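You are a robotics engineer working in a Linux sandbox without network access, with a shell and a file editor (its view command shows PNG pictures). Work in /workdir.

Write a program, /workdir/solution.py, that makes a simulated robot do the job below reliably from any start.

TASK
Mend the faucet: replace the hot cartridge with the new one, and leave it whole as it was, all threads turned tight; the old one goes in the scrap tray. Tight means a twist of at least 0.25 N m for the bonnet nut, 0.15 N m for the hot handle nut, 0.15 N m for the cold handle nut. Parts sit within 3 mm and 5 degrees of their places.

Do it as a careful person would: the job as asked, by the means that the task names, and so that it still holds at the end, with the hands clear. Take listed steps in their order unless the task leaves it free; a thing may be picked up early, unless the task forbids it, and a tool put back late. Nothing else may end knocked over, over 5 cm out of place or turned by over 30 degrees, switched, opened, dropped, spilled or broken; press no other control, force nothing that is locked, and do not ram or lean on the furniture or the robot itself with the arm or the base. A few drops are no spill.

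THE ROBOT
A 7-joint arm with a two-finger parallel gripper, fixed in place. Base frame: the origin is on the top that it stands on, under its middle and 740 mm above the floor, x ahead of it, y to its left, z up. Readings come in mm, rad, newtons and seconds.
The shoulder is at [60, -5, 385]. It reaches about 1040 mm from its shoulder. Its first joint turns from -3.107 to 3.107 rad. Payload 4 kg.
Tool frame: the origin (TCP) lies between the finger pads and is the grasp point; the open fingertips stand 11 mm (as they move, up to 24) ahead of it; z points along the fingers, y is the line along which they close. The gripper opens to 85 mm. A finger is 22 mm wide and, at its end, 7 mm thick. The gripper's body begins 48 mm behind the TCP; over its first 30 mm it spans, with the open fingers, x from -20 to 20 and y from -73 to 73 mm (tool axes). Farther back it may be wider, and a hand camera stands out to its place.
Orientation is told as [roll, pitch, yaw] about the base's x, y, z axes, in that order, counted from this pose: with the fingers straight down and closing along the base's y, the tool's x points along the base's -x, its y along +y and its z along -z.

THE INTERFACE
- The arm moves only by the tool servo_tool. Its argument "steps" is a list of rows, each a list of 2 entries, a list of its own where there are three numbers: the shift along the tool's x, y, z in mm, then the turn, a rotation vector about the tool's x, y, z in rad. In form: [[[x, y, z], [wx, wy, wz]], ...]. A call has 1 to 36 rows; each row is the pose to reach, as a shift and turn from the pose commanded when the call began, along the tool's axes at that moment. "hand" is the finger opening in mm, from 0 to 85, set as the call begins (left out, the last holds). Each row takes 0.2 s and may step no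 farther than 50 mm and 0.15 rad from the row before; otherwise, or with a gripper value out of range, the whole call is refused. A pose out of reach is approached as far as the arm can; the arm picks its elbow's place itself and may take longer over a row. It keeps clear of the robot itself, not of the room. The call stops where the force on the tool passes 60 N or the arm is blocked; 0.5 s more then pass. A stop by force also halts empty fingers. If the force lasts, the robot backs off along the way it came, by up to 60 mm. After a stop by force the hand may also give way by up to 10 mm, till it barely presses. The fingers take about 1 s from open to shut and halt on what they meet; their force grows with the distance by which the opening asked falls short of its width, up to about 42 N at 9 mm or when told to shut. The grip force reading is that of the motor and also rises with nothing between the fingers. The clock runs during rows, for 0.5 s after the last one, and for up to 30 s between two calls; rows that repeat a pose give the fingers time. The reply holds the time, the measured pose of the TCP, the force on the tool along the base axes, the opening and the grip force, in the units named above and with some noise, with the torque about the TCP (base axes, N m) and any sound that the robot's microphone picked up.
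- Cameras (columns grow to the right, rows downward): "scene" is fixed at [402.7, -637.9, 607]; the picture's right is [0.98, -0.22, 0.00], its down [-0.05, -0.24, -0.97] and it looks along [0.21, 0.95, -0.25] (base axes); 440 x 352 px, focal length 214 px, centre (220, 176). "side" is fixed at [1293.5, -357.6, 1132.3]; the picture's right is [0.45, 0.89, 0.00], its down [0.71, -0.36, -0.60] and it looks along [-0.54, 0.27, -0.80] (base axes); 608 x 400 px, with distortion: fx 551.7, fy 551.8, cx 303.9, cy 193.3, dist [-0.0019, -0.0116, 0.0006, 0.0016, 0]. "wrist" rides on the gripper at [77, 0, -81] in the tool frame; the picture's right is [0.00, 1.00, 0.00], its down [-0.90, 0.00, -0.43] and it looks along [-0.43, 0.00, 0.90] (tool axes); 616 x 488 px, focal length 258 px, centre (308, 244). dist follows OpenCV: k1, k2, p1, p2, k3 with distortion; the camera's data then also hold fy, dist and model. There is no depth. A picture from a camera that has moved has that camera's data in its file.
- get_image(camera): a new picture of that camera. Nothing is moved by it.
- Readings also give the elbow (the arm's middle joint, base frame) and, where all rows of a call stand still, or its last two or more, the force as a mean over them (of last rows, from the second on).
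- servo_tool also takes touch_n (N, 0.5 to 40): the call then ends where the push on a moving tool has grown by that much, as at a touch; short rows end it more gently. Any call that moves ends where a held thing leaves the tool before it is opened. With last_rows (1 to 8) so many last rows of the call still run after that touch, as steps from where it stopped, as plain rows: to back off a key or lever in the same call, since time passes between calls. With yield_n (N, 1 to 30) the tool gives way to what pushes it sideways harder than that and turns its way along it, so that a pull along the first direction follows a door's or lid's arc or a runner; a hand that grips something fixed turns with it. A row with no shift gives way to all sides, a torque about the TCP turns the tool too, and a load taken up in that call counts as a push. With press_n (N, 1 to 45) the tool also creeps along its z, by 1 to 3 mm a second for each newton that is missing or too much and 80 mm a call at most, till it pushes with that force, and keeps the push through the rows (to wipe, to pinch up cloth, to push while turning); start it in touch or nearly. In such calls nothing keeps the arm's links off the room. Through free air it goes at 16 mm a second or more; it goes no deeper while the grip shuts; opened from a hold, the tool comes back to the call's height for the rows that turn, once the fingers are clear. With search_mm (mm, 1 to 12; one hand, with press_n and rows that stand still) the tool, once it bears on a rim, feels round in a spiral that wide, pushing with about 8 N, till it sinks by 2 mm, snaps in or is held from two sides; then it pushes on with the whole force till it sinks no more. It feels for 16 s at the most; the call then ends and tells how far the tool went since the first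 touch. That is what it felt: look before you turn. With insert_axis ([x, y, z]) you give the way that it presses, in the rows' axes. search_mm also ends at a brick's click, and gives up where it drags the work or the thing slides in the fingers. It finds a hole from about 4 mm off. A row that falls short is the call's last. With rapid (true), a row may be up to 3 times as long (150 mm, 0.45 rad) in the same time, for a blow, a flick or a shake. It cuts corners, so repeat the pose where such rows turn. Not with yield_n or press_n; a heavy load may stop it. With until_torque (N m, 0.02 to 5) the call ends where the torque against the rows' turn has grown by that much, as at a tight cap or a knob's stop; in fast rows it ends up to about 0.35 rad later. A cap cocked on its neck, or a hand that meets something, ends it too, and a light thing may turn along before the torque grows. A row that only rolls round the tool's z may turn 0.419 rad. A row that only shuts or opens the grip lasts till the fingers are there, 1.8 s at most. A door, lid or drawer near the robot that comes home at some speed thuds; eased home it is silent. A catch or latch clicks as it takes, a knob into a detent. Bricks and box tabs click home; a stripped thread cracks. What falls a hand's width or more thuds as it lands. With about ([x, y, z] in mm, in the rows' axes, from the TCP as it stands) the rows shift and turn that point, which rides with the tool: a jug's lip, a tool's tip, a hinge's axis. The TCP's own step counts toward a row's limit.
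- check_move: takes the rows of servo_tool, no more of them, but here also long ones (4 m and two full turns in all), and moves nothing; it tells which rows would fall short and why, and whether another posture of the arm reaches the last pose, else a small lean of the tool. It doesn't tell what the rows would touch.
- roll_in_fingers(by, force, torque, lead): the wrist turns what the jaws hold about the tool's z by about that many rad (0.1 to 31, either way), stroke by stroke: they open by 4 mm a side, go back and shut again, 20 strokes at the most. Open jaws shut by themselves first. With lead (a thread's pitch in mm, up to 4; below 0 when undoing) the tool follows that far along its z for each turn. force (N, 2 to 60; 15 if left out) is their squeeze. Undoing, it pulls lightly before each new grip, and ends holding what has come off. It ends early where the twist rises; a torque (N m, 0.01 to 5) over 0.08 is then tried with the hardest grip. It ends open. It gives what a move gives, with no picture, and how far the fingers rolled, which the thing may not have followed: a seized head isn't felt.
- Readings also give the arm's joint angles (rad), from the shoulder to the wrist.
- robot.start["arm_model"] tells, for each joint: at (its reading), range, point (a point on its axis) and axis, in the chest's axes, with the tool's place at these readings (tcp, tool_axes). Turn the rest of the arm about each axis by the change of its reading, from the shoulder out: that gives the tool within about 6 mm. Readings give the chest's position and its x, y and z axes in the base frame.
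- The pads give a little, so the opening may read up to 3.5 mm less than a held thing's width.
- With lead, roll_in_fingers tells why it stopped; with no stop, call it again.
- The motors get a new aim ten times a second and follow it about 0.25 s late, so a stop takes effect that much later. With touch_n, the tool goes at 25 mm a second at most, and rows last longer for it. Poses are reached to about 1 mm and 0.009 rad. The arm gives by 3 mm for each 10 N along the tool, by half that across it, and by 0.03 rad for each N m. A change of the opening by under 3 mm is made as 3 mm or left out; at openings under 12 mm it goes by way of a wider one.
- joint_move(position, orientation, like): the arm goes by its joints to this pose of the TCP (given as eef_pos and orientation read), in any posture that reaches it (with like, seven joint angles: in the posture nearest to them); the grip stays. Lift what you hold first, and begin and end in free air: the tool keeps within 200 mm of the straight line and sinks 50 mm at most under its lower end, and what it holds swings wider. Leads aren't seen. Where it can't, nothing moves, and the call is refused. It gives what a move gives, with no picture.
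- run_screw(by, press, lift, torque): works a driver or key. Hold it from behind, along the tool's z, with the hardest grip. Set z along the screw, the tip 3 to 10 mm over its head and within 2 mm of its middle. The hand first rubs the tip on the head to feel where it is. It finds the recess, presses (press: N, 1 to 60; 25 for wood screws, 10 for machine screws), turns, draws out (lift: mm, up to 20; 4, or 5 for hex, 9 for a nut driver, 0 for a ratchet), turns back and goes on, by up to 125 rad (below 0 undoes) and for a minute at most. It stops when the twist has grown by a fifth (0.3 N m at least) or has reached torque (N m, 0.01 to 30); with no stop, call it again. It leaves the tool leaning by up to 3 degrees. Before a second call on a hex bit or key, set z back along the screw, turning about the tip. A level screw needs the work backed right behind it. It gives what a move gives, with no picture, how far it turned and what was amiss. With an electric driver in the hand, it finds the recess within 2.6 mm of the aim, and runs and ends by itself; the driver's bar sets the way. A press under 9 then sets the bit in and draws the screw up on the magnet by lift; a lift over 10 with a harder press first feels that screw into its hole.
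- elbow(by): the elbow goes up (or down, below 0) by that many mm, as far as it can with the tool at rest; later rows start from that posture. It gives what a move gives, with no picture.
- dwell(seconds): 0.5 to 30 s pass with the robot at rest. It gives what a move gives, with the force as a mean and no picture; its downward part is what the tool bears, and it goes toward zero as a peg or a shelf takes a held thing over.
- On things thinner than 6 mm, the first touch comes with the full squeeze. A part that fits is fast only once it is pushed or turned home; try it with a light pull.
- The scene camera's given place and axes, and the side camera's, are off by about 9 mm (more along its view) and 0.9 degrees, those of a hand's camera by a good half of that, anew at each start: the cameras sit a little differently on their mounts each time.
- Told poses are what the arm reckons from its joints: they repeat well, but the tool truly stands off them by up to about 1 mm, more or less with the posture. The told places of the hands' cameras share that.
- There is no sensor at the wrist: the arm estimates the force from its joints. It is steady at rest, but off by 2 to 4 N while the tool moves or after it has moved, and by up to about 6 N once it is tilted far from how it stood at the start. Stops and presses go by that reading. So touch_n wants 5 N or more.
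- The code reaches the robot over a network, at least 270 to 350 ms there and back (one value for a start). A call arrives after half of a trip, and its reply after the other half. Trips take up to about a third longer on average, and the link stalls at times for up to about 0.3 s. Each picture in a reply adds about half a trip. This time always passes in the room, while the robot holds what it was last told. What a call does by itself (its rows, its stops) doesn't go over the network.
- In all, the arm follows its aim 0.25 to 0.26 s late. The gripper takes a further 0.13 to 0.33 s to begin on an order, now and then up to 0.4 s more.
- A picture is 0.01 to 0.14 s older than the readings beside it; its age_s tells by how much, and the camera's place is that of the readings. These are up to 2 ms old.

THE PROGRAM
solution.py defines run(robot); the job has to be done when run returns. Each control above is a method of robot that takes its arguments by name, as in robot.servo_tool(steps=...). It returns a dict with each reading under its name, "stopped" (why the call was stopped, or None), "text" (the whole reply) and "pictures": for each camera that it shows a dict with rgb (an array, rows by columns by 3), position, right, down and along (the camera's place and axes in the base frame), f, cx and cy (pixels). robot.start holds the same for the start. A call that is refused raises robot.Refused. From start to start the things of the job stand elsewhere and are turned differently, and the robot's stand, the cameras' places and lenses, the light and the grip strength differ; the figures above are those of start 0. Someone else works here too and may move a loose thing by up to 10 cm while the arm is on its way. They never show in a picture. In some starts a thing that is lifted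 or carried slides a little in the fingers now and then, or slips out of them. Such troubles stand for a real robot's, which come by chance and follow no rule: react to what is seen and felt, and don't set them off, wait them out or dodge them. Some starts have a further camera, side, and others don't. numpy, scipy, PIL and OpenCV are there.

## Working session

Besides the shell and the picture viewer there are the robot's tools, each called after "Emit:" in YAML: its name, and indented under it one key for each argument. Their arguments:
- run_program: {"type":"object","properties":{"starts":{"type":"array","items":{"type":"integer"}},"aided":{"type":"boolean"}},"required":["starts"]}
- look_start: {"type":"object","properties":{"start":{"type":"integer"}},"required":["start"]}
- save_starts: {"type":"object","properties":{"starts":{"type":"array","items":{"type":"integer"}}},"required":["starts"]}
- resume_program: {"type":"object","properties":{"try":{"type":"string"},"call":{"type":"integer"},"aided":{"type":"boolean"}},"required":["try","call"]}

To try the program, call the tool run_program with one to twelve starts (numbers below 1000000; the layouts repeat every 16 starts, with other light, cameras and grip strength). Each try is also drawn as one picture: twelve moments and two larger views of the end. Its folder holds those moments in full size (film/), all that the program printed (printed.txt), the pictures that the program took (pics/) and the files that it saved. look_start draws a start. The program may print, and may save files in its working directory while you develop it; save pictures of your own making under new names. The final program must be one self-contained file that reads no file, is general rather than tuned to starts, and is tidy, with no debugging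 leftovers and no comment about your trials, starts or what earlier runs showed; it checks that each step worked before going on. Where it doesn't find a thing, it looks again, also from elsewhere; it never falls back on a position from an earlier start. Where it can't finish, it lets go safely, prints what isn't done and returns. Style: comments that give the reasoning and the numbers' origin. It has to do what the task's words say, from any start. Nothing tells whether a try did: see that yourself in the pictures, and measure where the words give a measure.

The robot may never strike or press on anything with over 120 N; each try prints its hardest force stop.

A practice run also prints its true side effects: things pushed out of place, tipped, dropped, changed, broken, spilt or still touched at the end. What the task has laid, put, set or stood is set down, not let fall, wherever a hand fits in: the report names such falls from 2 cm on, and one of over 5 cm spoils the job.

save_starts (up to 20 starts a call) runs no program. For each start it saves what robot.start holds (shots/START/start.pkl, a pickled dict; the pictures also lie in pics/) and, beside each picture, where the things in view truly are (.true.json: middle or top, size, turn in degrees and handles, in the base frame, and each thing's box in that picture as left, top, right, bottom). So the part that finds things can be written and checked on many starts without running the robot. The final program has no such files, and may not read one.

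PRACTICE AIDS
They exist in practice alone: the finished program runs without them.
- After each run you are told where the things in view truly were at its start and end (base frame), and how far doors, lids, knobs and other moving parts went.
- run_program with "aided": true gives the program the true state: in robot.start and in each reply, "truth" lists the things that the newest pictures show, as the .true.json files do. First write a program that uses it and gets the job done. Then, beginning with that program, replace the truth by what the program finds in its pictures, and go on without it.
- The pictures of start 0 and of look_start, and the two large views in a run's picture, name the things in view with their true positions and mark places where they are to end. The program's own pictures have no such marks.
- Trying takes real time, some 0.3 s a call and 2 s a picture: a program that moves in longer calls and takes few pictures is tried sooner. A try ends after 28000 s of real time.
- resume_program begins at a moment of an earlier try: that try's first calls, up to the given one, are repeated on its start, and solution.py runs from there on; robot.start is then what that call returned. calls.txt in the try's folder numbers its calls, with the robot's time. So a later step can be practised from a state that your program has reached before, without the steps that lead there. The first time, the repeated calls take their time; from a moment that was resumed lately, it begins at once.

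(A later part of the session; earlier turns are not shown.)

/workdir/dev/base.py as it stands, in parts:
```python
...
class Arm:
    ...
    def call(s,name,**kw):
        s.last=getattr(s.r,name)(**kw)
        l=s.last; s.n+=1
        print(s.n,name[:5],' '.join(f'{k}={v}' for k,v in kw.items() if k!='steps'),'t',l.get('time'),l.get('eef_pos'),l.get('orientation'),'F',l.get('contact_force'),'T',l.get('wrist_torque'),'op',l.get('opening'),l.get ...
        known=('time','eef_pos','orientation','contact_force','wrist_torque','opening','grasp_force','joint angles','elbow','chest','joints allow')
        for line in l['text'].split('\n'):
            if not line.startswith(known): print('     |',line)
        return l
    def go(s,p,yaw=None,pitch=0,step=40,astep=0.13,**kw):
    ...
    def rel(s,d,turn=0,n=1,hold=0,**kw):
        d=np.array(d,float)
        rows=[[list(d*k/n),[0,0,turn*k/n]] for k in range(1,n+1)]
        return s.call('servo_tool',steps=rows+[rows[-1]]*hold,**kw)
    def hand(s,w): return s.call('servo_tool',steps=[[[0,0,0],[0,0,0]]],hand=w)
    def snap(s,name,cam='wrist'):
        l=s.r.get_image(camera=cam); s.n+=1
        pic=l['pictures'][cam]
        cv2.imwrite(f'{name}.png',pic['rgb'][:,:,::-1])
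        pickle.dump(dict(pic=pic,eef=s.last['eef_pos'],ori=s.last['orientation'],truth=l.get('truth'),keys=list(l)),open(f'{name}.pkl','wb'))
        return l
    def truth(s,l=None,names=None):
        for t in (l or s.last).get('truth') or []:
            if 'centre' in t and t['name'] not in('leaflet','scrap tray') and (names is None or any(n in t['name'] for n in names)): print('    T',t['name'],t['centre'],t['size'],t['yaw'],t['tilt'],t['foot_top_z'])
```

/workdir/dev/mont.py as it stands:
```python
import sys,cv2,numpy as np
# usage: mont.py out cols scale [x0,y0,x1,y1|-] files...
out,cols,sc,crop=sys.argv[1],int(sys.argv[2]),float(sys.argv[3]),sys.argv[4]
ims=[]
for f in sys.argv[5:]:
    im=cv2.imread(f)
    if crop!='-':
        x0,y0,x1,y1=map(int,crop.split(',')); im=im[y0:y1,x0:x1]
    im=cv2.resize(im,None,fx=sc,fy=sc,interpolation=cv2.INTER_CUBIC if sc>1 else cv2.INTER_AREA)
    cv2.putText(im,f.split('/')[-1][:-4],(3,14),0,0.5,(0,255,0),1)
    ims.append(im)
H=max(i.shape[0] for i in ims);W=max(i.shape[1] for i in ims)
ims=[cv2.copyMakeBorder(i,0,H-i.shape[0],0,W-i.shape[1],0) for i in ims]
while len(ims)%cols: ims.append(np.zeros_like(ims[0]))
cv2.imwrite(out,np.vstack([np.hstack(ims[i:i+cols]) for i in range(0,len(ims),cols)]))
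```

View /tmp/a.png

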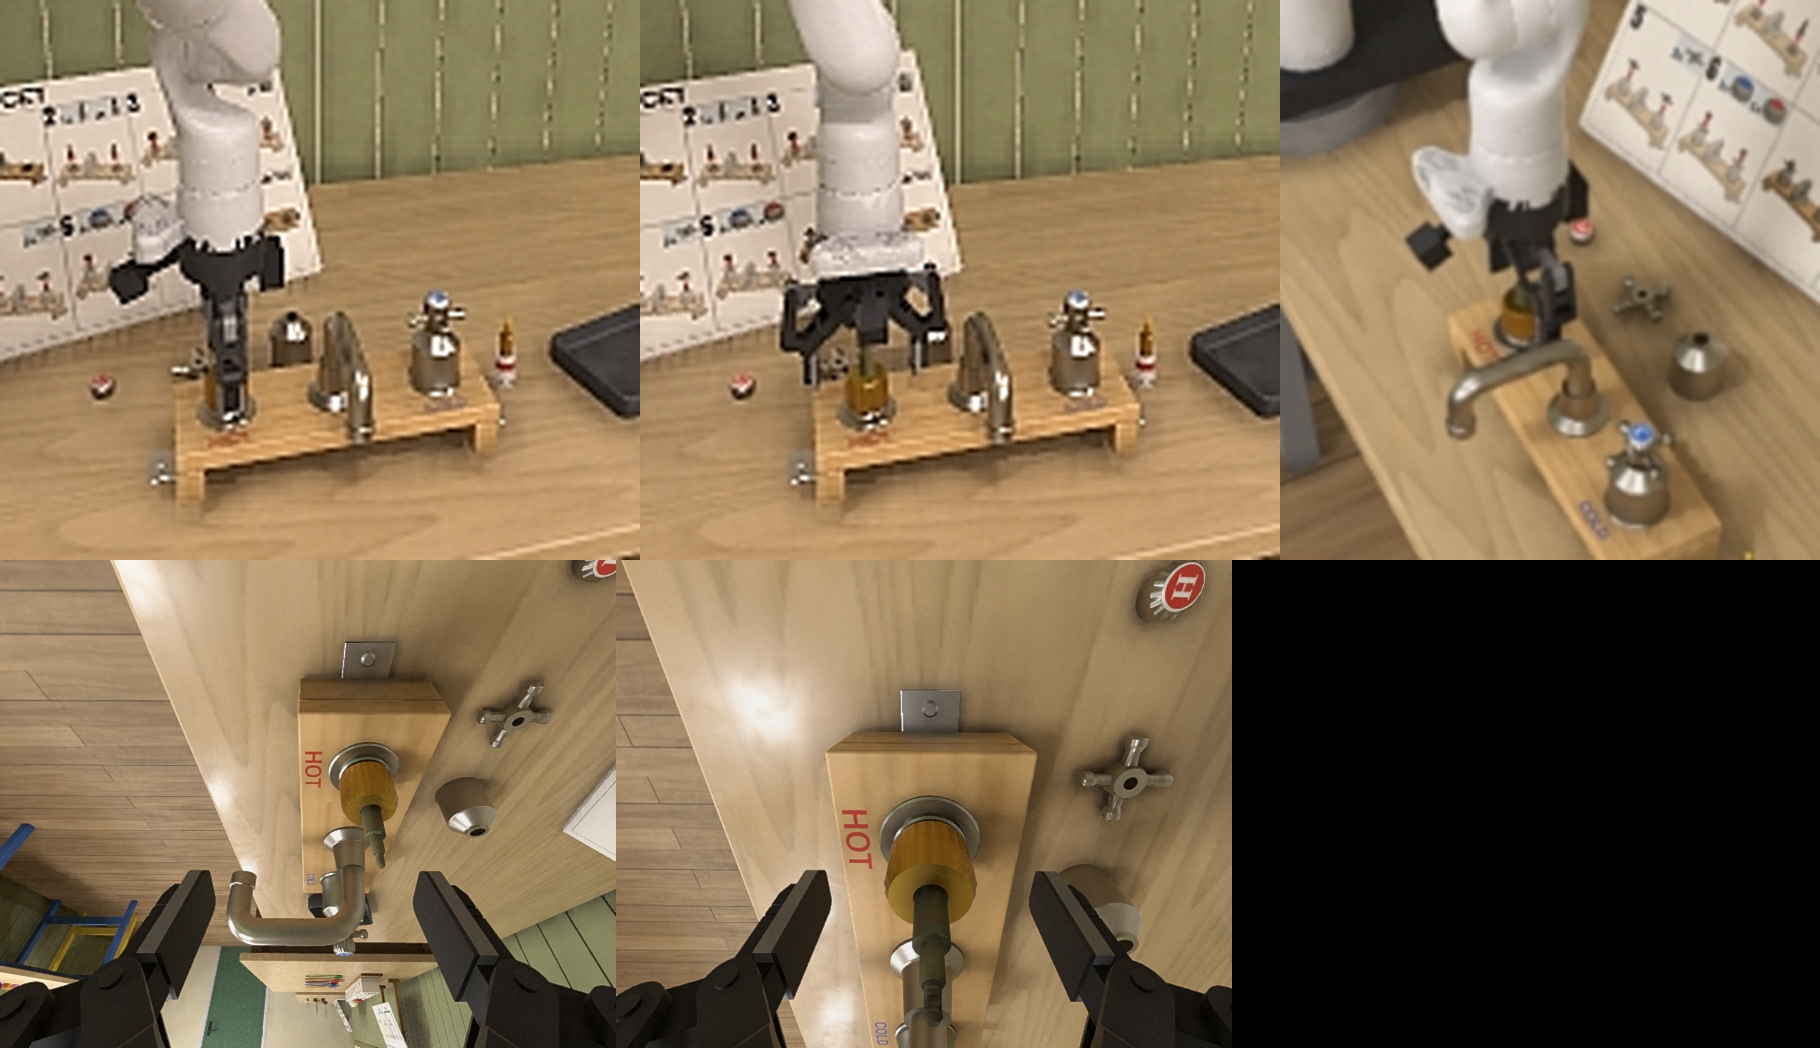

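```bash
cd /workdir && cat > dev/geo.py <<'EOF'
import pickle,numpy as np
def load(f): return pickle.load(open(f,'rb'))['pic']
def ray(p,u,v):
    d=p['along']+p['right']*(u-p['cx'])/p['f']+p['down']*(v-p['cy'])/p['f']; return d/np.linalg.norm(d)
def hit(p,u,v,ax,val):
    d=ray(p,u,v); return np.round(p['position']+d*(val-p['position'][ax])/d[ax],1)
def proj(p,X):
    d=np.asarray(X,float)-p['position']; z=d@p['along']
    return np.stack([p['cx']+p['f']*(d@p['right'])/z,p['cy']+p['f']*(d@p['down'])/z],-1)
EOF
cd dev && python3 -c "
from geo import *
p=load('../runs/007_start0/sp0.pkl')
for uv in [(295,385),(295,359),(229,345),(253,345),(242,312),(364,320),(336,320)]: print('spout',hit(p,*uv,0,550))
p=load('../runs/007_start0/sp1.pkl')
for uv in [(210,190),(420,190),(229,172),(401,172),(285,130),(345,130)]: print('deck',[hit(p,*uv,2,z) for z in (0,52)])
for uv in [(264,268),(364,268),(314,235)]: print('flange',hit(p,*uv,2,54))
p=load('../runs/003_start0/c2.pkl')
for uv in [(1094,250),(1094,272),(1094,352),(1094,393),(1094,428),(1094,603),(1094,700),(1094,783)]:
    u,v=(uv[0]-880)/4+260,uv[1]/4+190
    print('cart',[hit(p,u,v,1,84+r)[2] for r in (11,6,4,2.5,0)])
"
```

```text
spout [550.  -11.1 161.9]
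spout [550.  -11.8 141. ]
spout [550.  -73.2 128.7]
spout [550.  -51.  128.7]
spout [550.  -66.6  96. ]
spout [550.   55.1 104.4]
spout [550.   27.5 104.4]
deck [array([414.4, -29.7,   0. ]), array([401.8,  -9.7,  52. ])]
deck [array([413.9, 117.6,   0. ]), array([401.5,  94.9,  52. ])]
deck [array([402. , -14.8,   0. ]), array([393. ,   0.9,  52. ])]
deck [array([401.6, 102.3,   0. ]), array([392.7,  84. ,  52. ])]
deck [array([375.7,  24.3,   0. ]), array([374.3,  28.6,  52. ])]
deck [array([375.6,  62.5,   0. ]), array([374.2,  55.8,  52. ])]
flange [445.5  14.4  54. ]
flange [445.3  70.8  54. ]
flange [425.2  42.4  54. ]
cart [np.float64(5.7), np.float64(1.8), np.float64(0.3), np.float64(-0.9), np.float64(-2.8)]
cart [np.float64(10.5), np.float64(6.8), np.float64(5.3), np.float64(4.2), np.float64(2.4)]
cart [np.float64(26.8), np.float64(23.7), np.float64(22.4), np.float64(21.5), np.float64(19.9)]
cart [np.float64(34.4), np.float64(31.5), np.float64(30.4), np.float64(29.5), np.float64(28.1)]
cart [np.float64(40.6), np.float64(37.9), np.float64(36.9), np.float64(36.1), np.float64(34.8)]
cart [np.float64(67.5), np.float64(65.8), np.float64(65.1), np.float64(64.6), np.float64(63.7)]
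cart [np.float64(80.1), np.float64(78.8), np.float64(78.3), np.float64(77.9), np.float64(77.3)]
cart [np.float64(89.8), np.float64(88.8), np.float64(88.4), np.float64(88.2), np.float64(87.7)]
```

```bash
cd /workdir; tail -1 runs/007_start0/calls.txt; cat dev/base.py > solution.py && cat >> solution.py <<'EOF'
def run(robot):
    a=Arm(robot)
    a.go([449,40,101],hand=55)
    a.go([449,40,101])
    a.hand(0)
    for i in range(4):
        l=a.call('roll_in_fingers',by=-7,force=30,lead=-1.5)
        a.truth(a.snap(f'o{i}'),['bonnet','hot cart'])
        if l['opening']<41: break
    a.rel([0,0,-70],n=4,hold=1)
    a.truth(a.snap('o5'),['bonnet','hot cart'])
    a.go([449,40,230],np.pi/2)
    a.go([630,170,230],np.pi/2)
    a.go([630,170,50])
    a.rel([0,0,20],n=8,touch_n=6)
    a.hand(70)
    a.go([630,170,90])
    a.truth(a.snap('o6'),['bonnet'])
    a.go([630,170,230])
    a.go([449,40,230],np.pi/2)
    a.go([449,40,110],np.pi/2,hand=40)
    a.snap('p0')
    a.go([449,40,110],np.pi)
    a.snap('p1')
    a.go([449,40,120],np.pi)
    a.hand(0)
    for i in range(6):
        a.rel([0,0,-4],n=1,hold=2)
    a.rel([0,0,-30],n=2,hold=1)
    a.truth(a.snap('p2'),['hot cart'])
EOF
```

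```text
100 304.9 s get_image
```

Emit:
resume_program:
  try: "007_start0"
  call: 100
  aided: true

```text
start 0: the program ran to its end; ended at 540 s after 37 calls; force stops 0; side effects: faucet worn cartridge is still touched; picture: runs/008_start0/film.png
truly, at the start (base frame, mm): new cartridge middle [747.0, 84.0, 40.0], turned 94.0 degrees; trim bell middle [449.0, 40.0, 83.0], turned 0.0 degrees; cross handle middle [449.0, 40.0, 121.0], turned 0.0 degrees; trim bell middle [651.0, 40.0, 83.0], turned 0.0 degrees; cross handle middle [651.0, 40.0, 121.0], turned 0.0 degrees; hot handle nut middle [449.0, 40.0, 135.0], turned 0.0 degrees; cold handle nut middle [651.0, 40.0, 135.0], turned 0.0 degrees; scrap tray inside top [894.0, 72.0, 4.0], turned 15.0 degrees
truly, at the end (base frame, mm): new cartridge middle [747.0, 84.0, 40.0], turned 94.0 degrees; trim bell middle [529.0, 169.0, 28.0], turned -90.0 degrees; cross handle middle [429.0, 169.0, 7.0], turned 0.0 degrees; trim bell middle [651.0, 40.0, 83.0], turned 0.0 degrees; cross handle middle [651.0, 40.0, 121.0], turned 0.0 degrees; bonnet nut middle [449.0, 40.0, 130.0], turned 135.0 degrees; hot handle nut middle [330.0, 159.0, 7.0], turned 178.0 degrees; cold handle nut middle [651.0, 40.0, 135.0], turned 0.0 degrees; hot cartridge middle [448.0, 40.0, 147.0], turned 0.0 degrees; scrap tray inside top [894.0, 72.0, 4.0], turned 15.0 degrees; leaflet middle [370.0, 375.0, 133.0], turned 15.0 degrees
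.3, 29.4] [-0.003, 0.0, 1.572] F [-1.0, 0.3, 0.7] T [0.06, -0.2, 0.11] op 58.0 0.0  j7 -1.637
19 servo hand=70 t 513.5 [630.3, 169.2, 29.5] [-0.003, 0.0, 1.572] F [-1.0, 0.3, 0.7] T [0.05, -0.19, 0.1] op 70.0 0.1  j7 -1.637
     | mean force: [-0.98, 0.27, 0.7]
20 servo  t 514.9 [630.1, 170.8, 90.5] [0.002, -0.004, 1.573] F [-1.6, -0.2, 0.2] T [0.07, -0.26, -0.05] op 70.0 0.1  j7 -1.665
    T bonnet nut [449.0, 40.0, 84.0] [39.0, 39.0, 29.0] 135.0 0 [70.0, 99.0]
22 servo  t 517.3 [629.8, 170.4, 230.4] [0.0, 0.004, 1.571] F [-1.0, -1.6, -1.3] T [0.28, -0.13, -0.01] op 70.0 0.0  j7 -1.705
23 servo  t 519.7 [448.7, 39.3, 229.7] [-0.003, 0.0, 1.571] F [0.6, -0.8, 0.0] T [0.22, 0.09, -0.01] op 70.0 0.2  j7 -1.473
24 servo hand=40 t 521.4 [448.4, 40.8, 109.5] [-0.002, 0.002, 1.571] F [-1.6, 0.8, 0.4] T [-0.06, -0.29, 0.13] op 40.0 0.1  j7 -1.36
26 servo  t 525.5 [449.6, 40.0, 110.1] [-0.002, -0.003, 3.138] F [-0.2, -0.3, -0.5] T [0.23, 0.1, 0.06] op 40.0 0.1  j7 -0.365
28 servo  t 527.3 [449.5, 39.4, 120.4] [-0.002, -0.002, -3.138] F [-0.7, -0.8, -1.2] T [0.24, -0.2, -0.07] op 40.0 0.1  j7 -0.353
29 servo hand=0 t 529.2 [449.9, 39.2, 123.2] [0.0, 0.0, -3.138] F [-0.8, -1.0, 6.1] T [0.14, -0.1, -0.03] op 12.8 41.7  j7 -0.353
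     | mean force: [-0.88, -0.91, 3.3]
30 servo  t 530.6 [449.8, 39.3, 123.2] [0.0, 0.002, -3.138] F [1.8, -1.0, -3.4] T [0.15, -0.25, -0.04] op 12.8 41.3  j7 -0.353
     | mean force: [1.8, -0.99, -3.3]
31 servo  t 532.1 [449.3, 39.7, 125.4] [-0.002, 0.0, -3.138] F [3.0, -0.9, -8.2] T [0.23, -0.23, -0.01] op 12.8 42.0  j7 -0.349
     | mean force: [3.07, -0.95, -8.22]
32 servo  t 533.5 [449.4, 39.6, 129.0] [-0.002, -0.001, -3.138] F [2.5, -0.7, -8.3] T [0.2, -0.18, -0.11] op 12.8 42.0  j7 -0.346
     | mean force: [2.49, -0.59, -8.31]
33 servo  t 535.0 [449.1, 39.5, 134.1] [-0.002, -0.001, -3.138] F [0.5, -0.4, -6.7] T [0.21, -0.26, -0.1] op 12.8 41.6  j7 -0.342
     | mean force: [1.77, -0.53, -8.62]
34 servo  t 536.5 [449.3, 39.7, 140.2] [-0.002, -0.001, -3.138] F [-0.8, 0.2, -2.8] T [0.02, -0.09, -0.04] op 12.8 41.8  j7 -0.337
     | mean force: [-0.72, 0.09, -3.4]
35 servo  t 537.9 [448.8, 39.4, 143.7] [-0.002, -0.003, -3.138] F [-0.6, 0.5, -3.1] T [0.06, -0.15, -0.05] op 12.8 41.5  j7 -0.335
     | mean force: [-0.7, 0.46, -3.01]
36 servo  t 539.4 [449.4, 39.9, 173.8] [-0.002, -0.003, -3.138] F [1.1, -0.5, -1.9] T [0.15, 0.04, 0.02] op 12.8 41.2  j7 -0.311
    T hot cartridge [448.0, 40.0, 146.0] [22.0, 22.0, 79.0] 0.0 1 [107.0, 186.0]
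```

```bash
cd /workdir/runs/008_start0 && python3 ../../dev/mont.py /tmp/a.png 5 1.5 190,130,430,488 o5.png o6.png p0.png p1.png p2.png; head -36 printed.txt | cut -c1-170; tail -1 calls.txt
```

```text
1 servo hand=55 t 306.3 [449.4, 40.3, 101.2] [-0.004, -0.004, 1.576] F [-0.9, 1.5, -1.7] T [-0.11, -0.25, -0.01] op 55.2 0.0  j7 -1.525
2 servo  t 307.5 [448.4, 39.7, 100.9] [0.009, 0.004, 1.576] F [0.3, 0.6, -1.9] T [-0.09, -0.04, -0.02] op 55.2 0.1  j7 -1.531
3 servo hand=0 t 309.9 [449.7, 39.7, 101.1] [0.004, 0.004, 1.576] F [1.6, -0.4, -0.2] T [0.01, -0.22, 0.02] op 38.8 41.2  j7 -1.531
     | mean force: [1.32, 0.15, -0.64]
4 roll_ by=-7 force=30 lead=-1.5 t 339.4 [449.5, 39.8, 102.7] [0.003, 0.011, -0.848] F [-0.8, -0.3, -1.3] T [0.09, -0.16, 0.2] op 58.0 0.1  j7 1.299
     | mean force: [-0.88, -0.28, -1.41]
     | fingers rolled: -6.999
     | strokes: 3
    T bonnet nut [449.0, 40.0, 80.0] [39.0, 39.0, 29.0] 41.0 0 [66.0, 95.0]
    T hot cartridge [449.0, 40.0, 96.0] [22.0, 22.0, 79.0] 0.0 0 [56.0, 135.0]
6 roll_ by=-7 force=30 lead=-1.5 t 380.9 [449.6, 40.0, 103.9] [-0.005, 0.009, -0.134] F [-0.2, 0.3, -0.8] T [-0.04, -0.05, 0.0] op 58.0 0.0  j7 1.95
     | mean force: [-0.24, 0.31, -0.75]
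     | fingers rolled: -6.999
     | strokes: 4
    T bonnet nut [449.0, 40.0, 82.0] [39.0, 39.0, 29.0] 81.0 0 [67.0, 96.0]
    T hot cartridge [449.0, 40.0, 96.0] [22.0, 22.0, 79.0] 0.0 0 [56.0, 135.0]
8 roll_ by=-7 force=30 lead=-1.5 t 421.4 [449.7, 40.6, 104.6] [-0.014, 0.014, 0.59] F [-1.4, -1.1, 0.0] T [0.28, -0.28, 0.04] op 58.0 0.1  j7 2.588
     | mean force: [-1.42, -1.16, 0.02]
     | fingers rolled: -6.999
     | strokes: 3
    T bonnet nut [449.0, 40.0, 83.0] [39.0, 39.0, 29.0] 123.0 0 [69.0, 98.0]
    T hot cartridge [449.0, 40.0, 96.0] [22.0, 22.0, 79.0] 0.0 0 [56.0, 135.0]
10 roll_ by=-7 force=30 lead=-1.5 t 495.2 [449.5, 40.2, 107.1] [-0.005, -0.023, -1.562] F [0.6, 0.0, -0.9] T [0.15, -0.13, 0.05] op 58.0 0.0  j7 0.88
     | mean force: [0.56, -0.02, -0.84]
     | fingers rolled: -6.999
     | strokes: 6
    T bonnet nut [449.0, 40.0, 84.0] [39.0, 39.0, 29.0] 135.0 0 [70.0, 99.0]
    T hot cartridge [449.0, 40.0, 96.0] [22.0, 22.0, 79.0] 0.0 0 [56.0, 135.0]
12 servo  t 497.6 [449.7, 41.9, 177.3] [-0.003, -0.023, -1.562] F [-0.3, 0.2, -1.0] T [0.05, -0.17, -0.07] op 58.0 0.1  j7 0.984
    T bonnet nut [449.0, 40.0, 84.0] [39.0, 39.0, 29.0] 135.0 0 [70.0, 99.0]
    T hot cartridge [449.0, 40.0, 96.0] [22.0, 22.0, 79.0] 0.0 0 [56.0, 135.0]
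14 servo  t 503.6 [449.5, 40.3, 223.0] [0.0, -0.007, 1.949] F [0.4, 0.1, -1.9] T [0.03, 0.0, 0.0] op 58.0 0.0  j7 -1.143
15 servo  t 505.2 [449.3, 40.1, 230.8] [-0.002, 0.0, 1.572] F [-0.8, -1.6, -2.4] T [0.35, -0.15, -0.02] op 58.0 0.1  j7 -1.473
16 servo  t 507.5 [629.5, 170.4, 228.7] [0.003, 0.005, 1.572] F [-2.2, -0.5, -0.8] T [0.19, -0.41, 0.04] op 58.0 0.0  j7 -1.698
17 servo  t 509.5 [630.1, 169.5, 49.5] [-0.003, 0.0, 1.572] F [-0.9, -0.4, -0.6] T [0.04, -0.11, -0.04] op 58.0 0.1  j7 -1.642
18 servo touch_n=6 t 512.0 [630.4, 169.3, 29.4] [-0.003, 0.0, 1.572] F [-1.0, 0.3, 0.7] T [0.06, -0.2, 0.11] op 58.0 0.0  j7 -1.637
137 539.7 s get_image
```

View /tmp/a.png

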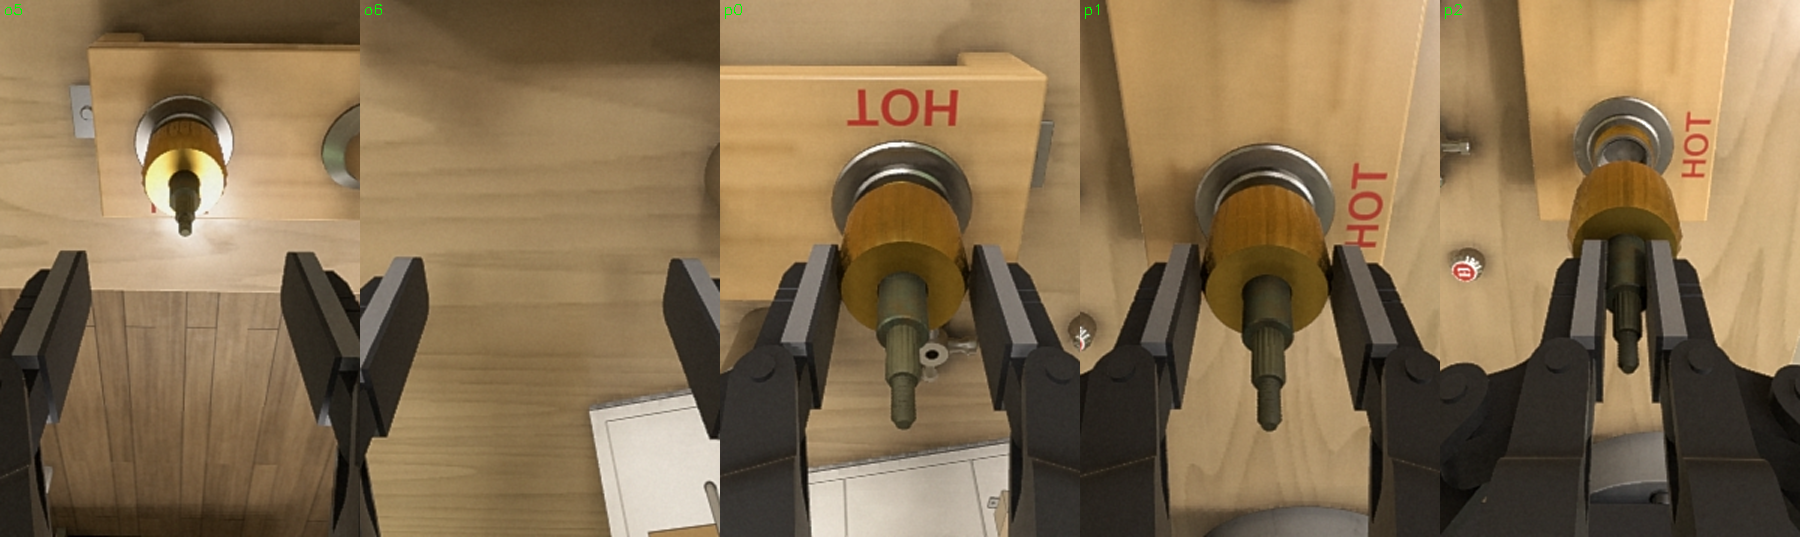

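```bash
cd /workdir; cat dev/base.py > solution.py && cat >> solution.py <<'EOF'
def run(robot):
    a=Arm(robot)
    a.go([449,40,107],hand=55)
    a.go([449,40,107])
    a.hand(0)
    for i in range(3):
        a.rel([0,0,-3],n=1,hold=2)
    a.rel([0,0,-60],n=4,hold=1)
    a.truth(a.snap('o5'),['bonnet','hot cart'])
    a.go([449,40,230],np.pi/2)
    a.go([630,170,230],np.pi/2)
    a.go([630,170,50])
    a.rel([0,0,20],n=8,touch_n=6)
    a.hand(70)
    a.go([630,170,90])
    a.truth(a.snap('o6'),['bonnet'])
    a.go([630,170,230])
    a.go([449,40,230],np.pi/2)
    a.go([449,40,110],np.pi/2,hand=40)
    a.snap('p0')
    a.go([449,40,110],np.pi)
    a.snap('p1')
    a.go([449,40,118],np.pi)
    a.hand(0)
    a.rel([0,0,-30],n=10,hold=1)
    a.rel([0,0,-40],n=2,hold=1)
    a.truth(a.snap('p2'),['hot cart'])
    a.go([449,40,250])
    a.go([780,70,250],np.pi)
    a.go([870,70,150],np.pi,0.45)
    a.snap('p3')
EOF
```

```text
(no output)
```

Emit:
resume_program:
  try: "008_start0"
  call: 111
  aided: true

```text
start 0: the program ran to its end; ended at 552 s after 31 calls; force stops 0; side effects: faucet worn cartridge is still touched; picture: runs/009_start0/film.png
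truly, at the start (base frame, mm): new cartridge middle [747.0, 84.0, 40.0], turned 94.0 degrees; trim bell middle [449.0, 40.0, 83.0], turned 0.0 degrees; cross handle middle [449.0, 40.0, 121.0], turned 0.0 degrees; trim bell middle [651.0, 40.0, 83.0], turned 0.0 degrees; cross handle middle [651.0, 40.0, 121.0], turned 0.0 degrees; hot handle nut middle [449.0, 40.0, 135.0], turned 0.0 degrees; cold handle nut middle [651.0, 40.0, 135.0], turned 0.0 degrees; scrap tray inside top [894.0, 72.0, 4.0], turned 15.0 degrees
truly, at the end (base frame, mm): new cartridge middle [747.0, 84.0, 40.0], turned 94.0 degrees; trim bell middle [529.0, 169.0, 28.0], turned -90.0 degrees; cross handle middle [429.0, 169.0, 7.0], turned 0.0 degrees; trim bell middle [651.0, 40.0, 83.0], turned 0.0 degrees; cross handle middle [651.0, 40.0, 121.0], turned 0.0 degrees; bonnet nut middle [630.0, 170.0, 15.0], turned -46.0 degrees; hot handle nut middle [330.0, 159.0, 7.0], turned 178.0 degrees; cold handle nut middle [651.0, 40.0, 135.0], turned 0.0 degrees; hot cartridge middle [880.0, 69.0, 130.0], turned 0.0 degrees; scrap tray inside top [894.0, 72.0, 4.0], turned 15.0 degrees; scrap tray middle [894.0, 72.0, 14.0], turned 15.0 degrees
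 0.06] op 37.6 41.6  j7 -1.646
13 servo touch_n=6 t 521.7 [630.5, 170.2, 37.3] [0.0, -0.002, 1.567] F [-1.9, 0.2, 1.3] T [0.05, -0.36, 0.06] op 37.6 40.4 stopped in row 8: the force on the tool changed by as much as was asked; the commanded pose now lies on the row's line, as far along as the tool got j7 -1.642
     | stopped in row 8: the force on the tool changed by as much as was asked; the commanded pose now lies on the row's line, as far along as the tool got
14 servo hand=70 t 523.4 [630.5, 170.2, 37.3] [0.0, -0.002, 1.567] F [-1.5, 0.1, 1.0] T [0.07, -0.35, 0.06] op 70.0 0.0  j7 -1.642
     | mean force: [-1.58, 0.21, 1.07]
15 servo  t 524.8 [629.9, 169.6, 89.9] [0.0, -0.002, 1.567] F [-0.6, -0.4, -0.8] T [0.16, -0.18, -0.03] op 70.0 0.2  j7 -1.653
    T bonnet nut [630.0, 170.0, 15.0] [39.0, 39.0, 29.0] -46.0 0 [0.0, 29.0]
17 servo  t 527.2 [629.7, 170.2, 230.7] [-0.002, -0.002, 1.567] F [-0.8, -0.4, -0.5] T [0.18, -0.2, 0.02] op 70.0 0.1  j7 -1.691
18 servo  t 529.4 [448.4, 39.6, 230.3] [0.0, 0.004, 1.574] F [0.7, -1.3, -1.0] T [0.19, 0.07, -0.04] op 70.0 0.0  j7 -1.461
19 servo hand=40 t 531.3 [448.9, 40.2, 109.9] [0.005, 0.0, 1.567] F [-1.9, -0.1, -0.8] T [0.12, -0.31, 0.09] op 40.0 0.1  j7 -1.339
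21 servo  t 535.5 [449.8, 39.6, 110.2] [0.002, 0.005, -3.136] F [-1.1, -0.3, -1.3] T [0.05, -0.2, 0.05] op 40.0 0.0  j7 -0.356
23 servo  t 537.2 [448.6, 40.1, 118.5] [0.0, 0.0, 3.138] F [-0.7, -0.1, -1.9] T [0.12, -0.11, -0.06] op 40.0 0.1  j7 -0.354
24 servo hand=0 t 539.1 [448.6, 40.0, 118.3] [0.002, -0.002, 3.138] F [-0.8, -0.4, -1.6] T [0.13, -0.14, -0.02] op 12.8 42.1  j7 -0.354
     | mean force: [-0.76, -0.17, -1.71]
25 servo  t 542.1 [449.1, 40.3, 147.8] [0.0, 0.0, 3.138] F [0.3, -0.7, -1.6] T [0.13, 0.01, -0.18] op 12.8 41.8  j7 -0.332
26 servo  t 543.6 [448.8, 40.1, 188.2] [0.0, -0.002, 3.138] F [0.1, -0.5, -3.0] T [0.23, 0.04, -0.1] op 12.8 42.1  j7 -0.3
    T hot cartridge [449.0, 40.0, 166.0] [22.0, 22.0, 79.0] 0.0 0 [126.0, 205.0]
28 servo  t 545.5 [449.1, 39.4, 250.4] [0.0, 0.0, 3.138] F [-1.6, 0.1, -1.0] T [0.16, -0.24, 0.01] op 12.8 41.8  j7 -0.25
29 servo  t 548.8 [771.6, 70.8, 249.6] [0.0, 0.004, -3.134] F [-1.6, -2.1, -1.3] T [0.33, -0.27, 0.0] op 12.8 41.6  j7 -0.093
     | out of reach, approached as far as the arm can: row 9 (row 9: joint 4 at its end (1 is at the shoulder); short by 9.0 mm and 0.0 rad)
30 servo  t 551.1 [869.7, 69.1, 149.9] [-0.003, 0.448, 3.133] F [-1.7, -0.4, -1.5] T [0.22, -0.34, 0.02] op 12.8 41.8  j7 -0.19
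```

```bash
cd /workdir/runs/009_start0 && python3 ../../dev/mont.py /tmp/a.png 5 1.5 190,130,430,488 o5.png o6.png p0.png p1.png p2.png; head -12 printed.txt | cut -c1-170; tail -1 calls.txt
```

```text
1 servo hand=55 t 497.4 [449.6, 40.2, 107.0] [0.0, -0.002, -1.562] F [0.5, -0.1, -1.4] T [0.11, -0.07, 0.05] op 54.8 0.1  j7 0.899
2 servo  t 498.7 [448.4, 39.4, 106.9] [0.0, -0.002, -1.562] F [0.3, -0.3, -1.2] T [0.17, -0.11, 0.0] op 55.2 0.0  j7 0.899
3 servo hand=0 t 500.9 [449.5, 39.5, 107.3] [0.002, 0.0, -1.564] F [2.6, -1.1, -1.4] T [0.15, -0.27, 0.01] op 37.6 41.5  j7 0.899
     | mean force: [1.66, -0.74, -1.38]
4 servo  t 502.3 [448.6, 39.7, 110.4] [-0.004, 0.002, -1.564] F [2.0, -0.6, -1.7] T [0.23, 0.01, -0.01] op 37.6 41.1  j7 0.909
     | mean force: [2.71, -0.72, -3.14]
5 servo  t 503.8 [448.3, 39.7, 113.2] [-0.006, 0.002, -1.564] F [1.7, -0.5, -3.3] T [0.05, 0.09, -0.07] op 37.6 40.6  j7 0.915
     | mean force: [1.83, -0.36, -3.31]
6 servo  t 505.2 [448.4, 39.6, 115.9] [-0.006, 0.002, -1.564] F [0.8, 0.1, -3.5] T [0.02, 0.03, -0.05] op 37.6 40.5  j7 0.918
     | mean force: [0.84, 0.15, -3.43]
7 servo  t 507.1 [448.7, 39.1, 176.9] [-0.002, 0.002, -1.562] F [-0.7, -0.8, -3.2] T [0.19, -0.06, -0.03] op 37.6 41.2  j7 1.009
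    T bonnet nut [448.0, 40.0, 154.0] [39.0, 39.0, 29.0] 135.0 0 [139.0, 168.0]
142 551.5 s get_image
```

View /tmp/a.png

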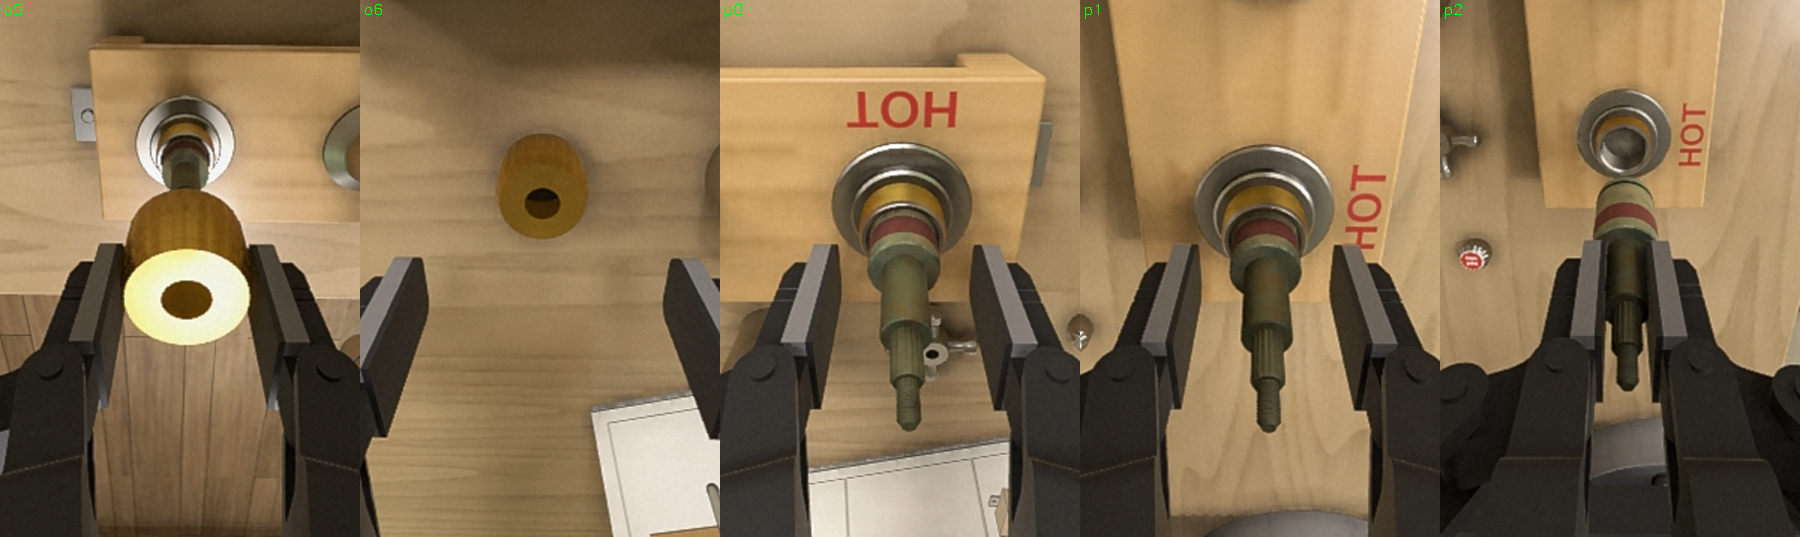

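```bash
cd /workdir
cat dev/base.py > solution.py && cat >> solution.py <<'EOF'
def run(robot):
    a=Arm(robot)
    # stand the old one in the tray, keeping its lean relation: it was gripped tool-down
    a.go([880,70,70],np.pi,0.45)
    a.snap('t0')
    R=a.R
    rows=[[list(R.T@np.array([0,0,-2.5*k])),[0,0,0]] for k in range(1,13)]
    a.call('servo_tool',steps=rows,touch_n=6)
    a.truth(a.snap('t1'),['hot cart'])
    a.hand(40)
    a.truth(a.snap('t2'),['hot cart'])
    a.go([860,70,170],np.pi,0.45)
    a.truth(a.snap('t3'),['hot cart'])
    a.go([700,84,230],np.pi)
    a.go([449,40,230],np.pi/2)
    a.go([449,118,110],np.pi/2)
    a.snap('v0')
    a.go([449,90,100],np.pi/2)
    a.snap('v1')
    a.go([449,90,230],np.pi/2)
    a.go([747,84,230],np.pi/2)
    a.go([747,84,60],np.pi/2,hand=50)
    a.snap('w0')
    a.go([747,84,60],np.pi/2+0.8)
    a.snap('w1')
    a.go([747,84,60],np.pi/2-0.8)
    a.snap('w2')
EOF
```

```text
(no output)
```

Emit:
resume_program:
  try: "009_start0"
  call: 142
  aided: true

```text
start 0: the program ran to its end; ended at 585 s after 22 calls; force stops 0; side effects: none; picture: runs/010_start0/film.png
truly, at the start (base frame, mm): new cartridge middle [747.0, 84.0, 40.0], turned 94.0 degrees; trim bell middle [449.0, 40.0, 83.0], turned 0.0 degrees; cross handle middle [449.0, 40.0, 121.0], turned 0.0 degrees; trim bell middle [651.0, 40.0, 83.0], turned 0.0 degrees; cross handle middle [651.0, 40.0, 121.0], turned 0.0 degrees; hot handle nut middle [449.0, 40.0, 135.0], turned 0.0 degrees; cold handle nut middle [651.0, 40.0, 135.0], turned 0.0 degrees; scrap tray inside top [894.0, 72.0, 4.0], turned 15.0 degrees
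truly, at the end (base frame, mm): new cartridge middle [747.0, 84.0, 40.0], turned 94.0 degrees; trim bell middle [529.0, 169.0, 28.0], turned -90.0 degrees; cross handle middle [429.0, 169.0, 7.0], turned 0.0 degrees; trim bell middle [651.0, 40.0, 83.0], turned 0.0 degrees; cross handle middle [651.0, 40.0, 121.0], turned 0.0 degrees; bonnet nut middle [630.0, 170.0, 15.0], turned -46.0 degrees; hot handle nut middle [330.0, 159.0, 7.0], turned 178.0 degrees; cold handle nut middle [651.0, 40.0, 135.0], turned 0.0 degrees; hot cartridge middle [866.0, 86.0, 15.0], turned 70.0 degrees; scrap tray inside top [894.0, 72.0, 4.0], turned 15.0 degrees; scrap tray middle [894.0, 72.0, 14.0], turned 15.0 degrees
1 servo  t 553.5 [879.4, 70.1, 68.8] [0.0, 0.449, -3.14] F [-1.3, -1.5, 0.8] T [0.34, -0.16, 0.16] op 12.8 41.8  j7 -0.183
3 servo touch_n=6 t 556.1 [881.1, 70.5, 64.2] [0.0, 0.456, -3.14] F [-2.3, -0.2, 1.6] T [0.16, -0.33, 0.03] op 12.8 41.7 stopped in row 6: the force on the tool changed by as much as was asked; the commanded pose now lies on the row's line, as far along as the tool got j7 -0.187
     | stopped in row 6: the force on the tool changed by as much as was asked; the commanded pose now lies on the row's line, as far along as the tool got
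    T hot cartridge [891.0, 70.0, 44.0] [22.0, 22.0, 79.0] 0.0 27 [4.0, 84.0]
5 servo hand=40 t 558.4 [880.0, 70.8, 64.0] [-0.004, 0.448, -3.142] F [-2.1, -0.1, 0.8] T [0.13, -0.36, -0.05] op 40.4 0.1  j7 -0.183
     | mean force: [-2.05, -0.08, 0.79]
    T hot cartridge [866.0, 86.0, 15.0] [22.0, 22.0, 79.0] 70.0 90 [1.0, 29.0]
7 servo  t 560.6 [859.8, 69.1, 170.2] [0.0, 0.452, -3.14] F [-1.5, -1.7, 0.0] T [0.27, -0.29, 0.12] op 40.4 0.1  j7 -0.182
    T hot cartridge [866.0, 86.0, 15.0] [22.0, 22.0, 79.0] 70.0 90 [1.0, 29.0]
9 servo  t 563.1 [699.9, 85.6, 230.0] [0.005, 0.0, 3.142] F [-1.6, -0.2, -0.4] T [0.22, -0.26, 0.01] op 40.4 0.1  j7 -0.178
10 servo  t 566.8 [449.1, 40.1, 230.0] [-0.002, 0.0, 1.573] F [0.4, -0.3, -0.7] T [0.17, 0.03, -0.04] op 40.4 0.1  j7 -1.492
11 servo  t 568.6 [448.3, 118.1, 109.7] [0.004, -0.005, 1.566] F [-0.9, -2.7, -1.1] T [0.44, -0.26, 0.06] op 40.4 0.1  j7 -1.6
13 servo  t 570.4 [449.8, 90.5, 100.0] [-0.003, 0.005, 1.574] F [-0.3, 0.3, 0.5] T [0.1, -0.12, 0.12] op 40.4 0.2  j7 -1.539
15 servo  t 572.8 [449.0, 88.9, 230.3] [0.0, 0.0, 1.571] F [-1.6, -0.4, -1.4] T [0.19, -0.32, 0.0] op 40.4 0.1  j7 -1.618
16 servo  t 575.5 [747.4, 83.1, 228.7] [0.002, 0.002, 1.571] F [-1.0, -0.8, -0.1] T [0.18, -0.21, 0.01] op 40.4 0.0  j7 -1.609
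17 servo hand=50 t 577.5 [746.6, 85.3, 60.6] [0.002, 0.002, 1.572] F [-0.8, -1.0, 0.4] T [0.19, -0.14, 0.06] op 50.4 0.2  j7 -1.583
19 servo  t 580.5 [747.1, 83.6, 59.9] [-0.002, -0.002, 2.368] F [-1.7, -1.8, -1.5] T [0.43, -0.28, 0.02] op 50.4 0.1  j7 -0.838
21 servo  t 584.7 [747.3, 83.7, 60.4] [0.002, -0.005, 0.771] F [-0.9, -1.1, 0.3] T [0.31, -0.19, 0.01] op 50.4 0.0  j7 -2.325
```

```bash
cd /workdir/runs/010_start0 && python3 - <<'EOF'
import cv2,numpy as np
def c(f,x0,y0,w,h,s): return cv2.resize(cv2.imread(f)[y0:y0+h,x0:x0+w],None,fx=s,fy=s,interpolation=cv2.INTER_CUBIC)
top=np.hstack([c('t2.png',160,90,300,250,1.6),c('v0.png',250,70,120,100,4),c('v1.png',250,130,120,100,4)])
bot=np.hstack([c(f,250,200,120,100,4) for f in('w0.png','w1.png','w2.png')])
cv2.imwrite('/tmp/a.png',np.vstack([top,bot]))
EOF
tail -1 calls.txt
```

```text
164 585.0 s get_image
```

View /tmp/a.png

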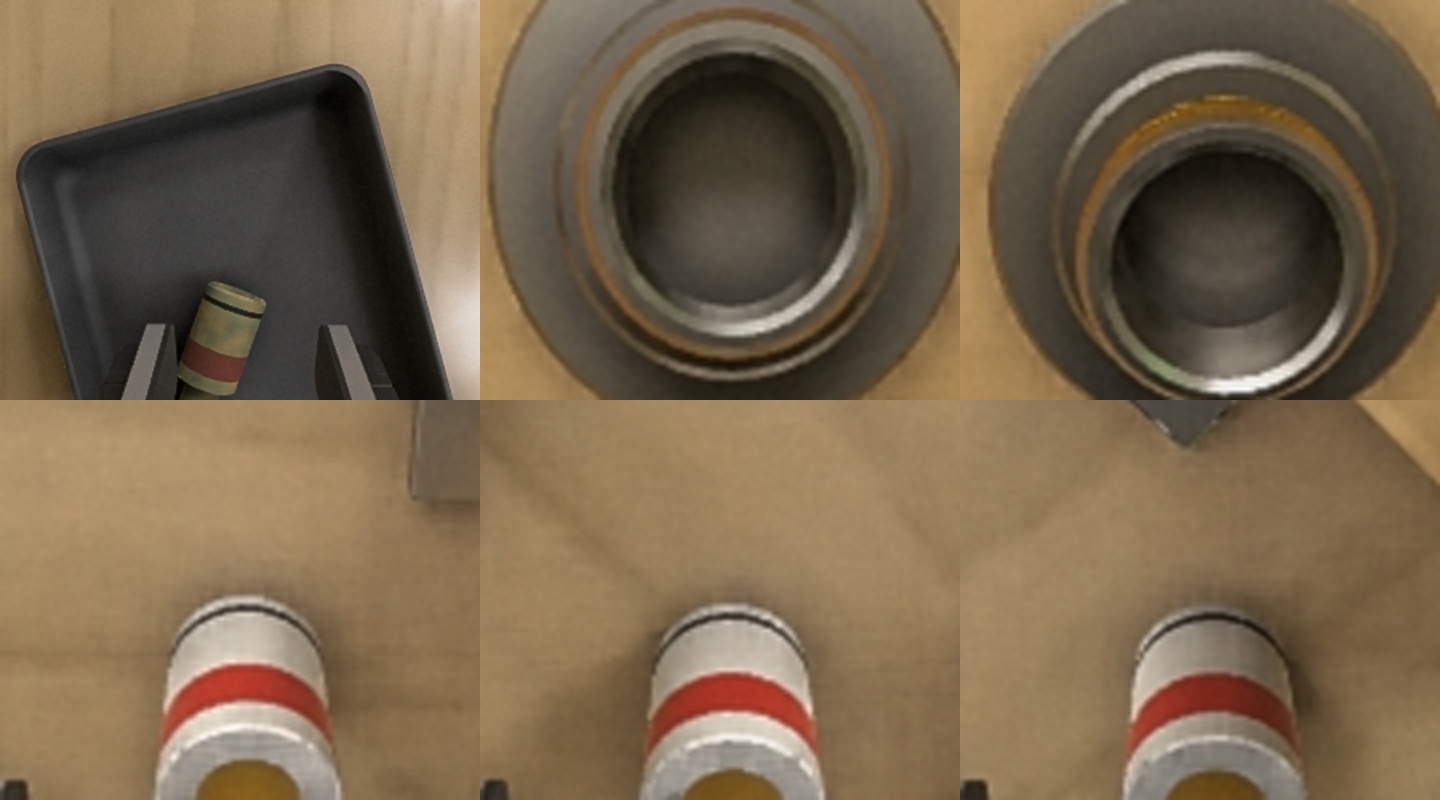

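```bash
cd /workdir; cat >> dev/base.py <<'EOF'
    def fine(s,p,yaw=None,**kw):
        s.go(p,yaw,**kw)
        for i in range(2):
            if np.linalg.norm(s.p-p)>0.5: s.go(p,yaw)
EOF
python3 - <<'EOF'
s=open('/workdir/dev/base.py').read()
s=s.replace("l.get('stopped') or ''","'STOP' if l.get('stopped') else ''").replace("'joints allow')","'joints allow','mean force')").replace("print('     |',line)","print('     |',line[:110])")
open('/workdir/dev/base.py','w').write(s)
EOF
cat dev/base.py > solution.py && cat >> solution.py <<'EOF'
def run(robot):
    a=Arm(robot)
    a.fine([747,84,62],np.pi/2)
    a.hand(0)
    a.go([747,84,230])
    a.truth(a.snap('i0'),['new'])
    a.go([449,40,230])
    a.fine([449,40,148])
    a.truth(a.snap('i1'),['new'])
    a.rel([0,0,33],n=22,touch_n=6)
    a.truth(a.snap('i2'),['new'])
    for i in range(8):
        a.rel([0,0,3],n=2,hold=2)
        if a.last['contact_force'][2]>25: break
    a.truth(a.snap('i3'),['new'])
    a.hand(40)
    a.go([449,40,230])
    a.go([630,170,230],hand=70)
    a.fine([630,170,37.5])
    a.hand(0)
    a.go([630,170,230])
    a.go([449,40,230])
    a.fine([449,40,178])
    a.truth(a.snap('i4'),['bonnet'])
    a.rel([0,0,80],n=32,touch_n=6)
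    a.truth(a.snap('i5'),['bonnet','new'])
EOF
```

```text
(no output)
```

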